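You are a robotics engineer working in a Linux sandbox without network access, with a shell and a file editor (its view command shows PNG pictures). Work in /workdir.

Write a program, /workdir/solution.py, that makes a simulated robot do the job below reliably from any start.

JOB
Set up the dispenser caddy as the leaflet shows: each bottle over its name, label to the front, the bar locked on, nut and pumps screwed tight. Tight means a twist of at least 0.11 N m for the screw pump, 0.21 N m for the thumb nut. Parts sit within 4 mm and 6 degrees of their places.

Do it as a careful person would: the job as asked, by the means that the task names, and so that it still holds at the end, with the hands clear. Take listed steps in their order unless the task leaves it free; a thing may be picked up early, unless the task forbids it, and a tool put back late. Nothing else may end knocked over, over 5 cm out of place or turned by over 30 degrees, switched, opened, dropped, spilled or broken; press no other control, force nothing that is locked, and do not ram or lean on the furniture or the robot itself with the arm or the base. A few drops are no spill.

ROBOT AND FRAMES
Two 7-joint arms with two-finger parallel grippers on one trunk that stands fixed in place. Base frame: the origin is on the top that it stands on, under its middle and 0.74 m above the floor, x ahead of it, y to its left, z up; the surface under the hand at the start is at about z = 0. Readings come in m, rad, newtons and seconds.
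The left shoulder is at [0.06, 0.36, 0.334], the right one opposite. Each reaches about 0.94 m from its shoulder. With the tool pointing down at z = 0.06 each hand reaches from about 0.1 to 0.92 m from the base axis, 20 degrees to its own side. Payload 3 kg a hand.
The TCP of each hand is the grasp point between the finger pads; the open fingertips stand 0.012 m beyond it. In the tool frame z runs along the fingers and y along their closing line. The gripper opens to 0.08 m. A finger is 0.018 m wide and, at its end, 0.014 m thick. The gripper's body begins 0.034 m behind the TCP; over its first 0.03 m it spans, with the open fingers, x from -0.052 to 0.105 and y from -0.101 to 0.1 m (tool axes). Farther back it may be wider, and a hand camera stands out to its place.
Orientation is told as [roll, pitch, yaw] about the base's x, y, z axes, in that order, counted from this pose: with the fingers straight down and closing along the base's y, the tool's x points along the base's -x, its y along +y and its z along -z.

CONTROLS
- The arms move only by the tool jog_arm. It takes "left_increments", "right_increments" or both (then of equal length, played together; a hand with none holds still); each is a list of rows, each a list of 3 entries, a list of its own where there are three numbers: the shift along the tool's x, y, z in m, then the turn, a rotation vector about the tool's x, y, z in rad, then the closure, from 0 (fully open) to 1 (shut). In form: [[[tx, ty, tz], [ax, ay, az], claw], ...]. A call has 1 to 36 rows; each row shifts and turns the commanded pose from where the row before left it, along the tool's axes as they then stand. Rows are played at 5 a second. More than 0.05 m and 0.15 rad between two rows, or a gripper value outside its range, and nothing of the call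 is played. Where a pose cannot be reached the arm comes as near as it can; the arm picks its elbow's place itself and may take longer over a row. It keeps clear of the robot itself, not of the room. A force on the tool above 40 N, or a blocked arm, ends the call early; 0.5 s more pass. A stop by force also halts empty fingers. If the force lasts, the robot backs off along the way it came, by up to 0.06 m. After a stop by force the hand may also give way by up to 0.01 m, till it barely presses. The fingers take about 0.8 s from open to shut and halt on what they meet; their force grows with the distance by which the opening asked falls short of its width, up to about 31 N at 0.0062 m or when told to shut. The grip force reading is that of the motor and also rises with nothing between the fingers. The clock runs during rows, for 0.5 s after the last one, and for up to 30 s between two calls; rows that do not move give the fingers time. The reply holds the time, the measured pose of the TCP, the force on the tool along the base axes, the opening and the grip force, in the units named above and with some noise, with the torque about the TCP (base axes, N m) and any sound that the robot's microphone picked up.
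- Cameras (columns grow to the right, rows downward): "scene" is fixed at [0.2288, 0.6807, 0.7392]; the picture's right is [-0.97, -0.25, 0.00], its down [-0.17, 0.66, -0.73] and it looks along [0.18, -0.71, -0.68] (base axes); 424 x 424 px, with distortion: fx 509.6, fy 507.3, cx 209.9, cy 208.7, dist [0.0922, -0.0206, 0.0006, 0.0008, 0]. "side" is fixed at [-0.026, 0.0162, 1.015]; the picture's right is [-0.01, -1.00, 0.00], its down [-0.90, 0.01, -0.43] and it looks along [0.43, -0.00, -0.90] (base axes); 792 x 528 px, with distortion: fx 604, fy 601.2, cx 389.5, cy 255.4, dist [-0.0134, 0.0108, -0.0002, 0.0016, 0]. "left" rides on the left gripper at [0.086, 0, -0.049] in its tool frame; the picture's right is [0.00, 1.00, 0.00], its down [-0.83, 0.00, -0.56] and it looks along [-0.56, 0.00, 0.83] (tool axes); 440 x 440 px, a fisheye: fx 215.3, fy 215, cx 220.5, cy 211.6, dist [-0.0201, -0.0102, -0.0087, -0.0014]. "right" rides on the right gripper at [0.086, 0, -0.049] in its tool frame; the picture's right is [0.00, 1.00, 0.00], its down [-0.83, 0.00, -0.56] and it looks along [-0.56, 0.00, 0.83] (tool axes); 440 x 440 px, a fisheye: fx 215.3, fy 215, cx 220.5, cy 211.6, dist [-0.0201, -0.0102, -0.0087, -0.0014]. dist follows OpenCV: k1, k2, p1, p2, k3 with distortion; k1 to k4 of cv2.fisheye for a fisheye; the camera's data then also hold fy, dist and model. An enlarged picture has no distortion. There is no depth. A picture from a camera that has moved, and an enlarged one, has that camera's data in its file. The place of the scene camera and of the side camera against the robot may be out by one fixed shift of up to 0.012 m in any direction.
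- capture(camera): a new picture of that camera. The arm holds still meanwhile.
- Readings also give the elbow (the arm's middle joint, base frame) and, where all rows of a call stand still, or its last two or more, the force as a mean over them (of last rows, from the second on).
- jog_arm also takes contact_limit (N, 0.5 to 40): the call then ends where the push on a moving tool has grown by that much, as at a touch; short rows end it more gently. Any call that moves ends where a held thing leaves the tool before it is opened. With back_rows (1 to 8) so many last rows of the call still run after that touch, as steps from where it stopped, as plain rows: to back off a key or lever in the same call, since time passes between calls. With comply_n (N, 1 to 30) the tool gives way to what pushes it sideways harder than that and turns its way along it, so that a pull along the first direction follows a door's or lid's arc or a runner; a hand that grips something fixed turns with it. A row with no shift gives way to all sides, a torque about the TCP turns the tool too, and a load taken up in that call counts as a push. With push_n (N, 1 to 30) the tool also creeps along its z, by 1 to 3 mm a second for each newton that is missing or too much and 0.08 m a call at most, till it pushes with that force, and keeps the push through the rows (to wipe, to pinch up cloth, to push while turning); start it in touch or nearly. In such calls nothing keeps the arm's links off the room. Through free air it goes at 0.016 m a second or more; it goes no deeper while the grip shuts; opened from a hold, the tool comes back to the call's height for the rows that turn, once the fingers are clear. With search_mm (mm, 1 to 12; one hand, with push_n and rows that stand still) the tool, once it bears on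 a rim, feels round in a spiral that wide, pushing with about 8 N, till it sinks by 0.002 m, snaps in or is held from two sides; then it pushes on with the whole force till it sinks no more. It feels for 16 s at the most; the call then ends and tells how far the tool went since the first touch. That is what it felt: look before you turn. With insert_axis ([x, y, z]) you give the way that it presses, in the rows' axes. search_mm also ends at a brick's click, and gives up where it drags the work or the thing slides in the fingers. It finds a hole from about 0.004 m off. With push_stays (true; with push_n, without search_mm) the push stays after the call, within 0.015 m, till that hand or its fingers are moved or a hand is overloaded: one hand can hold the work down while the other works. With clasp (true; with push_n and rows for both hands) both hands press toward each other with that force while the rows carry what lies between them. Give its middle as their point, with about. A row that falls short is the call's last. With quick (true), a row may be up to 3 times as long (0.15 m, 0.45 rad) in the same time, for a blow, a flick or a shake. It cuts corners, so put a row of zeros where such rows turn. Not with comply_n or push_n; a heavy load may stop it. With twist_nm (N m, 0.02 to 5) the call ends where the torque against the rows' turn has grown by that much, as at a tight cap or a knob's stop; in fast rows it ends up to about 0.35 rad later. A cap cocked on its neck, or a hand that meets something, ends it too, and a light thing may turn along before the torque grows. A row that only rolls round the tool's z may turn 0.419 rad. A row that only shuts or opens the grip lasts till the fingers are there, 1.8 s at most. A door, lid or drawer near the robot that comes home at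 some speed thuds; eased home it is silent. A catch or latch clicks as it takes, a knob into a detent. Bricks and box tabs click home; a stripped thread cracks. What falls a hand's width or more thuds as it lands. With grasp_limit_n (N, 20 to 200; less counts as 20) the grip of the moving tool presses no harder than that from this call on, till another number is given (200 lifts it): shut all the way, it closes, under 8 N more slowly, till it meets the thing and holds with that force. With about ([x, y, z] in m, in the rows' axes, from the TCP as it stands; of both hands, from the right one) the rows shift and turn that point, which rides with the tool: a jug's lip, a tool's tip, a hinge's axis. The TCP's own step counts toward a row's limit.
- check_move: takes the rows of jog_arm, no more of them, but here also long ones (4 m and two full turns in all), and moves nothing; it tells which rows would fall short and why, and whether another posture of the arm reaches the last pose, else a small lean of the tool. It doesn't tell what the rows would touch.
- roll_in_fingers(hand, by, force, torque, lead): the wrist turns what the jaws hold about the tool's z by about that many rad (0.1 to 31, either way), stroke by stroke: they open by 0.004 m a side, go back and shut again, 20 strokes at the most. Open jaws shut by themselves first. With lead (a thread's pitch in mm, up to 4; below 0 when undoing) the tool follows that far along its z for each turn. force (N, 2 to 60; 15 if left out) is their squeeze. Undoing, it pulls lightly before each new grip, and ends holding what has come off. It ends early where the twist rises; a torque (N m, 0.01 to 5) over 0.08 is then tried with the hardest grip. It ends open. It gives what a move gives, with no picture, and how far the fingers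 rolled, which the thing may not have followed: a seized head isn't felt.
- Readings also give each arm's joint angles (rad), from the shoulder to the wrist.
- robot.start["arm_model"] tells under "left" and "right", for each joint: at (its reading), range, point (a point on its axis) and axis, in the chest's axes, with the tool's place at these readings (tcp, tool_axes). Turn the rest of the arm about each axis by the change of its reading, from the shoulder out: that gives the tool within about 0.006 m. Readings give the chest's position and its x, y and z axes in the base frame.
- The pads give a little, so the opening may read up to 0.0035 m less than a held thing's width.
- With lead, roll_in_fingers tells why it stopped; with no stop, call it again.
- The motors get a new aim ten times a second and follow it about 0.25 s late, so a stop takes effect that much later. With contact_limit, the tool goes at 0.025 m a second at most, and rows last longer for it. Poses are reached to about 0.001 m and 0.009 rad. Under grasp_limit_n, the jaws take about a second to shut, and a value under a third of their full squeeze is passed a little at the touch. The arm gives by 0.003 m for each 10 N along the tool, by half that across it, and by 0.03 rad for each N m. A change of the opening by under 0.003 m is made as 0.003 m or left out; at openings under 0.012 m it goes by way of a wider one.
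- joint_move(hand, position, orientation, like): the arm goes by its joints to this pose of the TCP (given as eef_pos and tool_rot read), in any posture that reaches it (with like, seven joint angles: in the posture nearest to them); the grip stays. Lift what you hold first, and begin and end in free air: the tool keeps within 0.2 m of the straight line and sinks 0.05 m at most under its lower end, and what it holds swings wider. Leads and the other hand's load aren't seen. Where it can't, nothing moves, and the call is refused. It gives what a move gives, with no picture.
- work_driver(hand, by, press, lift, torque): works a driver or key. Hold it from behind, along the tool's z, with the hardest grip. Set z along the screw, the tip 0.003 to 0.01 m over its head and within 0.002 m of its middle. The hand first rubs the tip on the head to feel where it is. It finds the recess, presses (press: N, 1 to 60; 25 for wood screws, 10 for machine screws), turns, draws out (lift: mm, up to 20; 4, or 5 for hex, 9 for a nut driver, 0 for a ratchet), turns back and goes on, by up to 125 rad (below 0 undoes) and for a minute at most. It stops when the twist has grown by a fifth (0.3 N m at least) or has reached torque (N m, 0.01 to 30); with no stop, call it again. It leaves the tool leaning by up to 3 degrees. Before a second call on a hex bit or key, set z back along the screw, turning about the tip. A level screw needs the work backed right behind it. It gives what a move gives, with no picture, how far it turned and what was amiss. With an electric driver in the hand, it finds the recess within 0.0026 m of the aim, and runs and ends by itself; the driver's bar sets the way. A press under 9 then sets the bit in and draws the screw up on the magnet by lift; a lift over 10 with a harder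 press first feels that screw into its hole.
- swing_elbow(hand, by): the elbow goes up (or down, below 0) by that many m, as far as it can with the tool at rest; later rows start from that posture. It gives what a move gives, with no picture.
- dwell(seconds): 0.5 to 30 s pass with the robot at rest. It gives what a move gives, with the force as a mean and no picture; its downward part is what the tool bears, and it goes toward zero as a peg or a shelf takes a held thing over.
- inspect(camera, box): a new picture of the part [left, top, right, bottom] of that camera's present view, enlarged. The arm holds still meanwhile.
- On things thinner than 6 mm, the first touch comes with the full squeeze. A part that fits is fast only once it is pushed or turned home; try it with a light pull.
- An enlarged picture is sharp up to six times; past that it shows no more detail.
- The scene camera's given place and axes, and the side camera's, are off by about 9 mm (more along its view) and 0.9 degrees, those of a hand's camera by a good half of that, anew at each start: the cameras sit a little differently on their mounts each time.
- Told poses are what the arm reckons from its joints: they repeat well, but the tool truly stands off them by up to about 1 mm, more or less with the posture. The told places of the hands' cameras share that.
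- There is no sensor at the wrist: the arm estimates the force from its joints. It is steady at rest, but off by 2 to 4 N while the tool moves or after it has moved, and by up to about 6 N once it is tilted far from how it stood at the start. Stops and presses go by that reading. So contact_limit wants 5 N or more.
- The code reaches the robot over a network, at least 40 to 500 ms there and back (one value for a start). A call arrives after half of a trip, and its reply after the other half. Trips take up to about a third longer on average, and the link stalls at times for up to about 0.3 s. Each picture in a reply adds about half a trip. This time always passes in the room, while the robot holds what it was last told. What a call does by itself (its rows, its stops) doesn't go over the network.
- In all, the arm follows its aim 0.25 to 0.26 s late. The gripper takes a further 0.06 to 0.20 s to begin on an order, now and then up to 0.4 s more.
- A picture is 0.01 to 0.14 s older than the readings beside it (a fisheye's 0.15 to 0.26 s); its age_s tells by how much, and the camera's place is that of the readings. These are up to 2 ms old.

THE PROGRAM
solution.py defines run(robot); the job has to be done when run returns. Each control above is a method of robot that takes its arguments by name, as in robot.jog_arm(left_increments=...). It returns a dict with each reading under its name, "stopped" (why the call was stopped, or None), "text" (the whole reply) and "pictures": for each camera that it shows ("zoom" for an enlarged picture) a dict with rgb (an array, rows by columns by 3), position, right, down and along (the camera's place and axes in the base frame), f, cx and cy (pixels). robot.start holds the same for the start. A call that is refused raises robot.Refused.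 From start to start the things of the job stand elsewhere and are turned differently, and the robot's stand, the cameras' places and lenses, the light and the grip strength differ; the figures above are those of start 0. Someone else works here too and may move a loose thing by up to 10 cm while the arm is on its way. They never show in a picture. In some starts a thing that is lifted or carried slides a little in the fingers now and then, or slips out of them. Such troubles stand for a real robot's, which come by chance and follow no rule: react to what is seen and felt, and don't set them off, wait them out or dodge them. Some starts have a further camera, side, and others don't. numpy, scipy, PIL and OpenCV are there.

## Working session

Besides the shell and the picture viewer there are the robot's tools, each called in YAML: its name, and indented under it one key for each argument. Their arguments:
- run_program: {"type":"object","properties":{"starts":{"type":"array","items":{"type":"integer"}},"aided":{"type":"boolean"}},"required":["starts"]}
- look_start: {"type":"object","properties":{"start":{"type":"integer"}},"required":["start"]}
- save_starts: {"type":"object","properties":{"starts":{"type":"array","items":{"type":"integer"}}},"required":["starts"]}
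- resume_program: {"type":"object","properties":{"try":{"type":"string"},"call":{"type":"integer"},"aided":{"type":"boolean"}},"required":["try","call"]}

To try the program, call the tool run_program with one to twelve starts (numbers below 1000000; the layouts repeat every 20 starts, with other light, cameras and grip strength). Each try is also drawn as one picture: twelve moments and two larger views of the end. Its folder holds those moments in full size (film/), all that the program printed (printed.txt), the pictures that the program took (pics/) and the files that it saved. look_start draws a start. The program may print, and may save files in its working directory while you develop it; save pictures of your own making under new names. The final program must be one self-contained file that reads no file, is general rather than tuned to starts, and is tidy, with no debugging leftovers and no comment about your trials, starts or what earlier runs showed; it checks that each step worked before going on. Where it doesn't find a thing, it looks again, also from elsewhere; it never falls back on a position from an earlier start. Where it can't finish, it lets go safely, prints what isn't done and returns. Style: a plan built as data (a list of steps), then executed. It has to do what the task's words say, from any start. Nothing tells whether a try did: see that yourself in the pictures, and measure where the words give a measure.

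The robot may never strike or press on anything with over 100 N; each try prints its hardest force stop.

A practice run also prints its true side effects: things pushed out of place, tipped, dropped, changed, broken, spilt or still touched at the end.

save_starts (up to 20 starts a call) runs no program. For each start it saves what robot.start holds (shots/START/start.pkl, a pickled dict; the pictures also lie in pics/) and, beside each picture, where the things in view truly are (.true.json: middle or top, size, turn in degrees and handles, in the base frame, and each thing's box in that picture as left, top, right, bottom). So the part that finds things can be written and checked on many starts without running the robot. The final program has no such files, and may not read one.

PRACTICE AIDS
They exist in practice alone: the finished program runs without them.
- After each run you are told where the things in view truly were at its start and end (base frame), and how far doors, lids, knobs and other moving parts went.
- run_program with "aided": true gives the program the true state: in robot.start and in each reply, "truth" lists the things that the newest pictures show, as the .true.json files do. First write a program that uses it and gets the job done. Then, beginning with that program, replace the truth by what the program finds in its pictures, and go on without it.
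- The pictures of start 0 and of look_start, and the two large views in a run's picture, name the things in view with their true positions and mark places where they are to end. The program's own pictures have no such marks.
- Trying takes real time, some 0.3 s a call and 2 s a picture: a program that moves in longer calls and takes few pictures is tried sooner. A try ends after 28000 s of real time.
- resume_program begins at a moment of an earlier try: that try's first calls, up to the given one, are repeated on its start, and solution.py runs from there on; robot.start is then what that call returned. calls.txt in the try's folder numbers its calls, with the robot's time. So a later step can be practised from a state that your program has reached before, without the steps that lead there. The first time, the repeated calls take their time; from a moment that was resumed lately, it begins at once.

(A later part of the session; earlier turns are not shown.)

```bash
s("    if move:\n","    if move and seed%2==0: j.nut.pose=j.nut.pose@j.nut.rests[1]\n    if move:\n")
d=Ed('dev/d1.py')
d("def pp(j,part,levels):","def pp(j,part):\n    levels=j.places_for(part)"); d("o(j,part,levels)","o(j,part)")
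for n in ('dev/t6.py',): Ed(n)("Mount()","Camera()")
Ed('dev/t6.py')("out[-1].mount","out[-1].camera")
EOF
PYTHONPATH=. python3 /tmp/e.py && ./runsim.sh
```

```text
13 OK 20s calls 317 wall 0.14 sham:l30>cadd30 cond:r30>cadd30 body:r15>cadd15 bar:r15>cadd15 nut:r15>cadd15r pump:r0>cadd0rrrrr pump:r0>cadd0rrrrr pump:r0>cadd0rrrrr
1 OK 34s calls 380 wall 0.04 sham:l45>TABLE45 sham:l15>cadd15 cond:l45>cadd45 body:l0>cadd0 bar:l0>cadd0 nut:l0>cadd0l pump:l15>cadd15lllll pump:l0>cadd0lllll pump:r30/LEN>TABLE30 pump:r30>pump60 pump:r0>cadd0rrrrr
2 OK 32s calls 370 wall 0.09 sham:l45>cadd45 cond:r30>TABLE30 cond:r0>cadd0 body:r15>cadd15 bar:r0>cadd0 nut:l0>cadd0l pump:r15>cadd15rrrrr pump:r0>cadd0rrrrr pump:r30>pump60 pump:r0>cadd0rrrrr
3 OK 25s calls 355 wall 0.12 sham:r30>cadd30 cond:r15>cadd15 body:l15>cadd15 bar:l15>cadd15 nut:l15>cadd15l pump:l15>cadd15lllll pump:l0>cadd0lllll pump:r30>pump60 pump:r0>cadd0rrrrr
4 OK 35s calls 386 wall 0.05 sham:r30>cadd30 cond:r15>cadd15 body:l15>cadd15 bar:r15>cadd15 nut:r15>cadd15r pump:r15>cadd15rrrrr pump:r15>cadd15rrrrr pump:r30/LEN>TABLE30 pump:r0>TABLE0 pump:r30>pump60 pump:r15>cadd15rrrrr
10 OK 28s calls 375 wall 0.01 sham:l15>cadd15 cond:r30>cadd30 body:l15>cadd15 bar:r0>TABLE0 bar:r0>cadd0 nut:l30>cadd30r pump:r0>cadd0rrrrr pump:r0>cadd0rrrrr pump:r45>pump45 pump:r0>cadd0rrrrr
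11 OK 22s calls 342 wall 0.10 sham:l30>cadd30 cond:r30>cadd30 body:r15>cadd15 bar:r0>cadd0 nut:l15>cadd15l pump:r15>cadd15rrrrr pump:r15>cadd15rrrrr pump:r45>pump45 pump:r15>cadd15rrrrr
12 OK 22s calls 335 wall 0.14 sham:l15>cadd15 cond:r15>cadd15 body:l15>cadd15 bar:r0>cadd0 nut:l15>cadd15l pump:r0>cadd0rrrrr pump:r0>cadd0rrrrr pump:r0>cadd0rrrrr
14 OK 24s calls 337 wall 0.04 sham:l0>cadd0 cond:l30>cadd30 body:l0>cadd0 bar:l0>cadd0 nut:l15>cadd15l pump:r15>cadd15rrrrr pump:r0>cadd0rrrrr pump:r30>pump60 pump:r0>cadd0rrrrr
0 OK 35s calls 391 wall 0.06 sham:l0>cadd0 cond:r15/slide>cadd15 body:l0>cadd0 bar:l0>cadd0 nut:l15>cadd15l pump:r0>cadd0rrrrr pump:r30>pump60 pump:r0>cadd0rrrrr pump:r30/LEN>TABLE30 pump:r30>pump60 pump:r0>cadd0rrrrr
5 OK 23s calls 323 wall 0.11 sham:l0>cadd0 cond:l30>cadd30 body:l0>cadd0 bar:l15>cadd15 nut:l0>cadd0l pump:l0>cadd0lllll pump:l0>cadd0lllll pump:r45>cadd45rrrrr
   !no IK right [ 0.33 -0.44  0.09]
6 OK 28s calls 365 wall 0.05 sham:r15>cadd15 cond:r15>cadd15 body:l0>cadd0 bar:l0>cadd0 nut:l15>cadd15l pump:r15>cadd15rrrrr pump:r15>cadd15rrrrr pump:r15>TABLE15 pump:r30>pump60 pump:r15>cadd15rrrrr
7 TROUBLE screw a pump tight on the: there is no way to take the pump and put it down 22s calls 286 wall 0.13 sham:l45>cadd45 cond:r15>cadd15 body:r0>cadd0 bar:l15>cadd15 nut:r45>cadd45r pump:r45>cadd45rrrrr pump:r30>cadd30rrrrr
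8 OK 24s calls 346 wall 0.07 sham:l15>cadd15 cond:l15>cadd15 body:l0>cadd0 bar:l0>cadd0 nut:r30>cadd30r pump:r0>cadd0rrrrr pump:r0>cadd0rrrrr pump:r45>pump45 pump:r0>cadd0rrrrr
9 OK 18s calls 324 wall 0.12 sham:l30>cadd30 cond:r15>cadd15 body:r15>cadd15 bar:r15>cadd15 nut:l15>cadd15l pump:r15>cadd15rrrrr pump:r15>cadd15rrrrr pump:r15>cadd15rrrrr
15 OK 21s calls 331 wall 0.06 sham:l30>cadd30 cond:r15>cadd15 body:r0>cadd0 bar:r0>cadd0 nut:r15>cadd15r pump:r15>cadd15lllll pump:r0>cadd0rrrrr pump:r45>cadd45rrrrr
16 OK 31s calls 382 wall 0.08 sham:l45>cadd45 cond:l30>cadd30 body:l0>cadd0 bar:l0>TABLE0 bar:l0>cadd0 nut:l15>cadd15l pump:r0>cadd0rrrrr pump:r15>cadd15rrrrr pump:r30/LEN>TABLE30 pump:r30>pump60 pump:r0>cadd0rrrrr
17 OK 24s calls 346 wall 0.05 sham:l45>TABLE45 sham:l0>cadd0 cond:l45>cadd45 body:l15>cadd15 bar:l15>cadd15 nut:l15>cadd15l pump:r15>cadd15rrrrl pump:l0>cadd0lllll pump:r45>cadd45rrrrr
18 OK 20s calls 326 wall 0.06 sham:l0>cadd0 cond:r15>cadd15 body:l0>cadd0 bar:l0>cadd0 nut:r15>cadd15r pump:r0>cadd0rrrrr pump:r0>cadd0rrrrr pump:r0>cadd0rrrrr
19 OK 19s calls 330 wall 0.09 sham:l30>cadd30 cond:r15>cadd15 body:l0>cadd0 bar:l0>cadd0 nut:l15>cadd15l pump:r15>cadd15rrrrr pump:r15>cadd15rrrrr pump:r45>cadd45rrrrr
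```

```bash
cd /workdir && wc -l src/*.py && cat build.sh && ls dev runs | head -100
```

```text
  277 src/a_geom.py
  168 src/b_models.py
  304 src/c_vision.py
  217 src/d_find.py
  337 src/e_arm.py
  134 src/f_plan.py
  546 src/g_job.py
 1983 total
#!/bin/bash
# build.sh [final]
cd /workdir; cat src/[a-z]_*.py > solution.py
[ "$1" = final ] || printf "\n\nimport sys; sys.path.insert(0,'/workdir/dev'); import harness; run = harness.wrapped(globals())\n" >> solution.py
python3 -m py_compile solution.py && wc -l solution.py
dev:
__pycache__
base.py
bench.py
bench2.py
cls.py
col.py
col2.py
d1.py
d2.py
dims.py
dims2.py
dims3.py
ed.py
harness.py
kin.py
lib.py
mont.py
mount14.pkl
mounts.pkl
nudges.py
refused.py
runsim.sh
show.py
sim.py
t1.py
t2.py
t3.py
t4.py
t5.py
t6.py
t7.py
t8.py
t9.py
v

runs:
002_start0
003_start9
004_start4
005_start14
006_start0
006_start14
006_start2
008_start10
008_start15
008_start16
008_start17
008_start19
008_start4
008_start7
008_start8
009_start14
010_start14
011_start14
012_start14
013_start14
014_start14
015_start14
016_start14
017_start14
018_start14
019_start14
020_start2
021_start14
022_start14
023_start13
024_start13
025_start13
026_start10
026_start17
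026_start4
026_start7
027_start13
027_start18
027_start3
027_start5
027_start9
```

```bash
cd /workdir && cat src/a_geom.py src/b_models.py
```

```text
"""Set up the dispenser caddy: bottles, locking bar, thumb nut and pumps.

The hand cameras find each thing by its coloured silhouette and then place it by its edges.
The job is a list of steps (PLAN, at the end); every step is checked before the next begins.
Lengths are in metres, angles in radians, poses are 4 x 4 matrices.
"""
import heapq
import itertools
from dataclasses import dataclass, field, replace
from functools import cached_property, lru_cache, partial

import cv2
import numpy as np
from scipy.optimize import least_squares
from scipy.spatial import ConvexHull
from scipy.spatial.transform import Rotation

# ------------------------------------------------------------------- poses

X, Y, Z = np.eye(3)
TURN = 2 * np.pi
HALF, QUARTER = TURN / 2, TURN / 4
DOWN = np.diag([-1.0, 1.0, -1.0])


def rotation(vector):
    return cv2.Rodrigues(np.array(vector, float))[0]


def rotation_vector(matrix):
    return Rotation.from_matrix(matrix).as_rotvec()


def frame(position=(0, 0, 0), axes=None):
    pose = np.eye(4)
    pose[:3, 3] = position
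    if axes is not None:
        pose[:3, :3] = axes
    return pose


def spin(vector):
    return frame(axes=rotation(vector))


def standing(position, yaw):
    return frame(position, rotation(yaw * Z))


def inverse(pose):
    return frame(-pose[:3, :3].T @ pose[:3, 3], pose[:3, :3].T)


def apply(pose, points):
    return np.asarray(points, float) @ pose[:3, :3].T + pose[:3, 3]


def shifted(pose, offset):
    return frame(pose[:3, 3] + offset, pose[:3, :3])


def nudged(pose, step, pivot):
    """The pose turned by step[3:] about a pivot and shifted by step[:3], in base axes."""
    turn = rotation(step[3:])
    return frame(pivot + turn @ (pose[:3, 3] - pivot) + step[:3], turn @ pose[:3, :3])


def step_between(a, b, pivot):
    """The step that nudges pose a into pose b."""
    change = b @ inverse(a)
    return np.r_[apply(change, pivot) - pivot, rotation_vector(change[:3, :3])]


def separation(a, b):
    """Distance and angle between two poses."""
    step = step_between(a, b, a[:3, 3])
    return np.linalg.norm(step[:3]), np.linalg.norm(step[3:])


def between(a, b, length, angle):
    """Poses on the straight way from a (left out) to b, at most this length and angle apart."""
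    step = step_between(a, b, a[:3, 3])
    count = int(max(np.linalg.norm(step[:3]) / length, np.linalg.norm(step[3:]) / angle)) + 1
    return [nudged(a, step * (i + 1) / count, a[:3, 3]) for i in range(count)]


def along_path(poses, length, angle):
    return [pose for a, b in zip(poses, poses[1:]) for pose in between(a, b, length, angle)]


def wrap(angle):
    return (angle + HALF) % TURN - HALF


def heading(vector):
    return np.arctan2(vector[1], vector[0])


def compass(angle):
    return np.array([np.cos(angle), np.sin(angle), 0.0])


def angles(count):
    return np.arange(count) * TURN / count


def tilt_of(pose):
    return np.arccos(np.clip(pose[2, 2], -1, 1))


def turn_onto(a, b):
    """The shortest rotation vector that takes one direction to another."""
    axis = np.cross(a, b)
    return unit(axis) * np.arctan2(np.linalg.norm(axis), a @ b)


def unit(vector):
    return vector / (np.linalg.norm(vector, axis=-1, keepdims=True) + 1e-12)


# ------------------------------------------------------------------ shapes


def edge_samples(a, b, one_face, other_face):
    """Rows of point, direction and the normals of the two faces, about every 3 mm of an edge."""
    count = int(np.linalg.norm(b - a) / 0.003 + 0.6) or 1
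    share = (np.arange(count)[:, None] + 0.5) / count
    return np.hstack([a + share * (b - a), np.tile(np.r_[unit(b - a), one_face, other_face], (count, 1))])


class Solid:
    """A convex body: the hull of some corners."""

    def __init__(self, corners, colour=None):
        self.corners, self.colour = np.array(corners, float), colour
        self.hull = ConvexHull(self.corners)
        planes = np.unique(self.hull.equations.round(6) + 0.0, axis=0)
        self.normals, self.offsets = planes[:, :3], planes[:, 3]
        self.middle = self.corners.mean(0)
        self.radius = np.linalg.norm(self.corners - self.middle, axis=1).max()

    def moved(self, pose):
        return Solid(apply(pose, self.corners), self.colour)

    def distance(self, points):
        """At most the true distance of each point; below zero inside."""
        return (self.normals @ points.T + self.offsets[:, None]).max(0)

    def entry(self, eye, rays, margin):
        """How far each unit ray runs until it enters the body, grown by a margin."""
        depth = np.full(len(rays), np.inf)
        towards = self.middle - eye
        near = np.flatnonzero(towards @ towards - (rays @ towards) ** 2 < (self.radius + 2 * abs(margin)) ** 2)
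        rate = rays[near] @ self.normals.T + 1e-12
        crossing = (margin - self.normals @ eye - self.offsets) / rate
        enter = np.where(rate < 0, crossing, -np.inf).max(1)
        leave = np.where(rate > 0, crossing, np.inf).min(1)
        depth[near] = np.where((enter < leave) & (enter > 0), enter, np.inf)
        return depth

    def edges(self):
        normals = self.hull.equations[:, :3]
        for face, (corners, neighbours) in enumerate(zip(self.hull.simplices, self.hull.neighbors)):
            for k, other in enumerate(neighbours):
                if other > face and normals[face] @ normals[other] < 0.9999:
                    yield edge_samples(*self.corners[np.delete(corners, k)], normals[face], normals[other])

    def skin(self, spacing):
        points = []
        for triangle in self.corners[self.hull.simplices]:
            count = int(np.linalg.norm(triangle - triangle[[1, 2, 0]], axis=1).max() / spacing) + 1
            i, j = np.triu_indices(count + 1)
            points.append(np.c_[i, j - i, count - j] / count @ triangle)
        points = np.vstack([self.corners] + points)
        return points[np.unique((points / spacing).round(), axis=0, return_index=True)[1]]


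def box(xs, ys, zs, colour=None, bevel=0.0):
    """A cuboid; each extent is a pair, or a single number for a half width."""
    low, high = np.array([extent if np.ndim(extent) else (-extent, extent) for extent in (xs, ys, zs)]).T
    signs = np.array(list(itertools.product((-1, 1), repeat=3)))
    corners = [(low + high) / 2 + signs * ((high - low) / 2 - bevel * (1 - axis)) for axis in np.eye(3)]
    return Solid(np.unique(np.vstack(corners), axis=0), colour)


def ring(radius, z, x=0.0, sides=24):
    return np.array([(x, 0, z) + radius * compass(angle) for angle in angles(sides)])


def lathe(profile, colour=None, x=0.0, sides=24):
    """A round body about an upright axis, from pairs of radius and height."""
    return Solid(np.vstack([ring(radius, z, x, sides) for radius, z in profile]), colour)


def rod(radius, bottom, top, colour=None, x=0.0, sides=24):
    return lathe([(radius, bottom), (radius, top)], colour, x, sides)


class Shape:
    """Solids, the rims of their openings (corners and facing, along z) and holes that one can see through.

    A turned shape looks the same from all round its z.
    """

    def __init__(self, solids, rims=(), holes=(), spacing=0.004, turned=False):
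        self.solids, self.rims, self.holes, self.spacing, self.turned = solids, rims, holes, spacing, turned
        self.corners = np.vstack([solid.corners for solid in self.solids])
        self.low, self.high = self.corners.min(0), self.corners.max(0)
        self.middle = (self.low + self.high) / 2
        self.radius = np.linalg.norm(self.corners - self.middle, axis=1).max()
        self.colours = list(dict.fromkeys(solid.colour for solid in self.solids))

    def joined(self, other, pose):
        """This shape with another fixed to it; what ends up deep inside is left out."""
        solids = [solid.moved(pose) for solid in other.solids]
        rims = [(apply(pose, corners), pose[:3, :3] @ facing) for corners, facing in other.rims]
        return Shape(self.solids + [s for s in solids if self.distance(s.middle[None]) > -0.015], [*self.rims, *rims])

    @cached_property
    def skin(self):
        points = np.vstack([solid.skin(self.spacing) for solid in self.solids])
        for corners, facing in self.rims:
            points = points[Solid(np.vstack([corners + 0.001 * facing, corners - 0.01 * facing])).distance(points) > 0]
        return points

    @cached_property
    def edge_table(self):
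        rims = [edge_samples(corners[i - 1], corners[i], facing, 0 * Z)
                for corners, facing in self.rims for i in range(len(corners))]
        return np.vstack(rims + [edge for solid in self.solids for edge in solid.edges()])

    def distance(self, points):
        return np.min([solid.distance(points) for solid in self.solids], 0)

    def entry(self, eye, rays, margin):
        return np.min([solid.entry(eye, rays, margin) for solid in self.solids], 0)

    def edges(self, eye):
        """Points and directions of the edges that an eye sees, and which of them are outlines."""
        points, along, one_face, other_face = np.split(self.edge_table, 4, axis=1)
        one, other = [np.sum((eye - points) * face, 1) > 0 for face in (one_face, other_face)]
        outline = one != other
        index = np.flatnonzero(outline | one & (np.sum(one_face * other_face, 1) < 0.85))
        depth = np.linalg.norm(points[index] - eye, axis=1)
        index = index[self.entry(eye, unit(points[index] - eye), -0.0002) > depth]
        return points[index], along[index], outline[index]


@dataclass(eq=False)
class Thing:
    shape: Shape
    pose: np.ndarray = None

    @property
    def middle(self):
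        return apply(self.pose, self.shape.middle)

    @property
    def corners(self):
        return apply(self.pose, self.shape.corners)

    def entry(self, eye, rays, margin):
        return self.shape.entry(apply(inverse(self.pose), eye), rays @ self.pose[:3, :3], margin)


def lowest(shape, pose):
    return apply(pose, shape.corners)[:, 2].min()


def unhidden(eye, points, things, margin=-0.0003):
    rays, depth = unit(points - eye), np.linalg.norm(points - eye, axis=1)
    seen = np.ones(len(points), bool)
    for thing in things:
        seen[seen] = thing.entry(eye, rays[seen], margin) > depth[seen]
    return seen


# ------------------------------------------------------------------ models
# Each thing stands on its own z = 0; x runs along the caddy towards the post, -y is the front.

POCKETS = {'shampoo': -0.096, 'conditioner': -0.026, 'body wash': 0.044}
POST = 0.112
POCKET_FLOOR, CADDY_TOP, POST_TOP, BAR_TOP, STUD_TOP = 0.008, 0.024, 0.098, 0.104, 0.118
BAR_MIDDLE = 0.003
NUT_LOOSE, NUT_PITCH = 0.111, 0.00125
COLLAR_TIGHT, COLLAR_LOOSE, COLLAR_PITCH = 0.108, 0.114, 0.003
TUBE = 0.078
STAND_HOLES, STAND_TOP = (-0.065, 0.0, 0.065), 0.094
LABEL, LETTERED = ((-0.017, 0.017), (0.029, 0.066)), 0.012
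BOTTLE_HALF = 0.023
REST_TOP = 0.012
PUMP_ROLL = 1.17
FINGER_ROOM = 0.011
SHOULDERS = {'left': np.array([0.06, 0.36, 0.334]), 'right': np.array([0.06, -0.36, 0.334])}
CAMERA, CAMERA_SLANT = np.array([0.086, 0, -0.049]), 0.597


def square(half, z, x):
    return np.array([(x + i * half, j * half, z) for i, j in ((-1, -1), (1, -1), (1, 1), (-1, 1))])


def caddy_shape():
    stud = lathe([(0.0039, POST_TOP), (0.0039, STUD_TOP - 0.001), (0.003, STUD_TOP)], 'brass', POST, 16)
    return Shape([box(0.13, 0.034, (0, CADDY_TOP), 'dark'), rod(0.008, CADDY_TOP, POST_TOP, 'brass', POST), stud],
                 [(square(0.0245, CADDY_TOP, x), Z) for x in POCKETS.values()])


def bottle_shape(colour):
    """The upright faces of a white bottle take on the colour of the table: they count as pale."""
    return Shape([box(BOTTLE_HALF, BOTTLE_HALF, (0, 0.090), 'pale' if colour == 'white' else colour, 0.0015),
                  lathe([(0.011, 0.090), (0.0114, 0.110), (0.0103, 0.112)], colour)], [(ring(0.0088, 0.112), Z)])


def bar_shape():
    holes = [(0.013, x - BAR_MIDDLE) for x in POCKETS.values()] + [(0.0048, POST - BAR_MIDDLE)]
    return Shape([box(0.123, 0.019, (0, 0.006), 'brass')],
                 [(ring(radius, z, x), facing) for radius, x in holes for z, facing in ((0, -Z), (0.006, Z))],
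                 [ring(radius - 0.001, 0.003, x) for radius, x in holes])


def nut_shape():
    wheel = lathe([(0.014, 0.007), (0.0148, 0.008), (0.0148, 0.020), (0.014, 0.021)], 'brass')
    return Shape([wheel, rod(0.009, 0, 0.007, 'brass')], [(ring(0.0045, 0), -Z)], turned=True)


def pump_shape():
    """Its z = 0 is the underside of the collar."""
    collar = lathe([(0.0146, 0), (0.0146, 0.0192), (0.0138, 0.020)], 'brass')
    head = lathe([(0.0085, 0.029), (0.0097, 0.0305), (0.0097, 0.0395), (0.0082, 0.041)], 'brass')
    spout = rod(0.0034, 0.008, 0.0305, 'brass', sides=12).moved(frame(0.0365 * Z, rotation(QUARTER * X)))
    nozzle = rod(0.003, 0.029, 0.0375, 'brass', sides=12).moved(frame(-0.030 * Y))
    return Shape([collar, rod(0.004, 0.020, 0.029, 'brass', sides=12), head, spout, nozzle,
                  rod(0.0025, -TUBE, 0, 'white', sides=12)], spacing=0.003)


def stand_shape():
    walls = [box(xs, 0.024, (0.008, 0.086), 'wood') for xs in ((-0.095, -0.086), (0.086, 0.095))]
    return Shape([box(0.095, 0.045, (0, 0.008), 'wood'), box(0.095, 0.024, (0.086, STAND_TOP), 'wood')] + walls,
                 [(ring(0.004, STAND_TOP, x, 12), Z) for x in STAND_HOLES])


def rest_shape():
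    ends = [box(xs, 0.026, (0, 0.012), 'wood') for xs in ((-0.0745, -0.0665), (0.0665, 0.0745))]
    return Shape([box(0.0665, 0.004, (0, 0.012), 'wood')] + ends)


def leaflet_shape():
    outline = ((-0.096, 0), (0.089, 0.265), (0.096, 0))
    return Shape([Solid([(x, y, z) for x in (-0.21, 0.21) for y, z in outline], 'print')], spacing=0.01)


@lru_cache(None)
def hand_shape(millimetres):
    """The gripper at an opening, in the tool's frame."""
    solids = [box(0.021, 0.101, (-0.055, -0.034)), box(0.032, 0.103, (-0.108, -0.048)),
              box((-0.052, -0.03), 0.03, (-0.092, -0.046)), box((0.074, 0.106), 0.015, (-0.078, -0.04)),
              box((0.03, 0.09), 0.009, (-0.13, -0.066)), rod(0.052, -0.26, -0.105, sides=12)]
    for side in (-1, 1):
        def slab(half, inner, outer, z):
            return [(x, side * (millimetres / 2000 + y), z) for x in (-half, half) for y in (inner, outer)]
        solids += [Solid(slab(0.009, 0, 0.014, 0.012) + slab(0.009, 0, 0.015, -0.007)),
                   Solid(slab(0.0095, 0.007, 0.016, -0.004) + slab(0.0105, 0.017, 0.032, -0.022)),
                   Solid(slab(0.0105, 0.011, 0.032, -0.022) + slab(0.0105, 0.011, 0.034, -0.036))]
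    return Shape(solids)


def hand_at(pose, opening):
    return Thing(hand_shape(round(opening * 1000)), pose)


def limb(a, b, radius):
    return Thing(Shape([rod(radius, 0, np.linalg.norm(b - a), sides=8)]), frame(a, rotation(turn_onto(Z, b - a))))


def robot_body():
    """The feet of both arms and the mast between them."""
    foot = Shape([rod(0.07, 0, 0.42, sides=12), box((-0.155, 0.04), 0.095, (0, 0.11))], spacing=0.012)
    mast = Shape([rod(0.055, 0, 0.04, sides=12), box((-0.04, 0.045), 0.035, (0, 0.7))], spacing=0.008)
    return [Thing(foot, frame(shoulder * (1, 1, 0))) for shoulder in SHOULDERS.values()] + [Thing(mast, frame())]


@dataclass(eq=False)
class Item(Thing):
    """A thing on the table, with what is known about finding and handling it."""
    name: str = ''
    rests: tuple = (frame(),)   # the poses in which it rests, but for their place and yaw
    twins: tuple = ()           # changes of its pose that are hard to tell from afar
    same: tuple = (frame(),)    # changes of its pose that leave its shape as it is
    spots: tuple = ()           # points at which it can be gripped
    sides: int = 0              # how many ways round its z the fingers can close on it
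    girth: float = 0.0          # its width between the fingers then
    length: float = 0.0         # the length, up from its z = 0, over which it can also be pinched end to end
    goals: tuple = ()           # the places in which it is to end
    tries: list = field(default_factory=list)   # the arms and poses with which it has been reached for

    def width(self, grasp):
        return self.length if abs(grasp[2, 1]) > 0.7 else self.girth

    def opening(self, grasp):
        return self.width(grasp) + FINGER_ROOM

    def drift(self, pose):
        """How far its parts are from where another pose has them."""
        return np.linalg.norm(apply(pose, self.shape.corners) - self.corners, axis=1).max()

    def tried(self, arm, hand):
        return sum(other is arm and np.dot(separation(pose, hand), (1, 0.1)) < 0.04 for other, pose in self.tries)


def lying(shape, roll=0.0, slope=0.0):
    """The pose of a shape on the table, its z along -y."""
    pose = spin((QUARTER - slope) * X) @ spin(roll * Z)
    return shifted(pose, -lowest(shape, pose) * Z)


def overturned(shape):
    return frame(shape.high[2] * Z, rotation(HALF * X))


def make_bottle(name, colour):
    shape = bottle_shape(colour)
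    return Item(shape, name=name + ' bottle', rests=(frame(), lying(shape)), same=[spin(a * Z) for a in angles(4)],
                spots=[0.085 * Z, 0.07 * Z], sides=4, girth=2 * BOTTLE_HALF)


def make_bar():
    shape = bar_shape()
    return Item(shape, name='bar', rests=(frame(), frame(REST_TOP * Z)), same=(frame(), overturned(shape)),
                twins=[frame(z * Z) @ spin(a * Z) for z in (0, -REST_TOP, REST_TOP) for a in (0, HALF)][1:],
                spots=[np.array([x, 0, 0.004]) for x in (0.006, -0.064, 0.075)], sides=2, girth=0.038)


def make_nut():
    shape = nut_shape()
    rests = frame(), overturned(shape), lying(shape), lying(shape, slope=-TURN / 24), lying(shape, slope=0.63)
    return Item(shape, name='nut', rests=rests, twins=[overturned(shape)], same=[spin(a * Z) for a in angles(12)],
                spots=[0.0145 * Z, 0.0075 * Z], sides=12, girth=0.03)


def make_pump():
    shape = pump_shape()
    return Item(shape, name='pump', rests=[lying(shape, roll) for roll in (-PUMP_ROLL, PUMP_ROLL)],
                twins=[spin(a * Z) for a in angles(8)[1:]], spots=[0.016 * Z, 0.01 * Z], sides=12, girth=0.0295, length=0.041)
```

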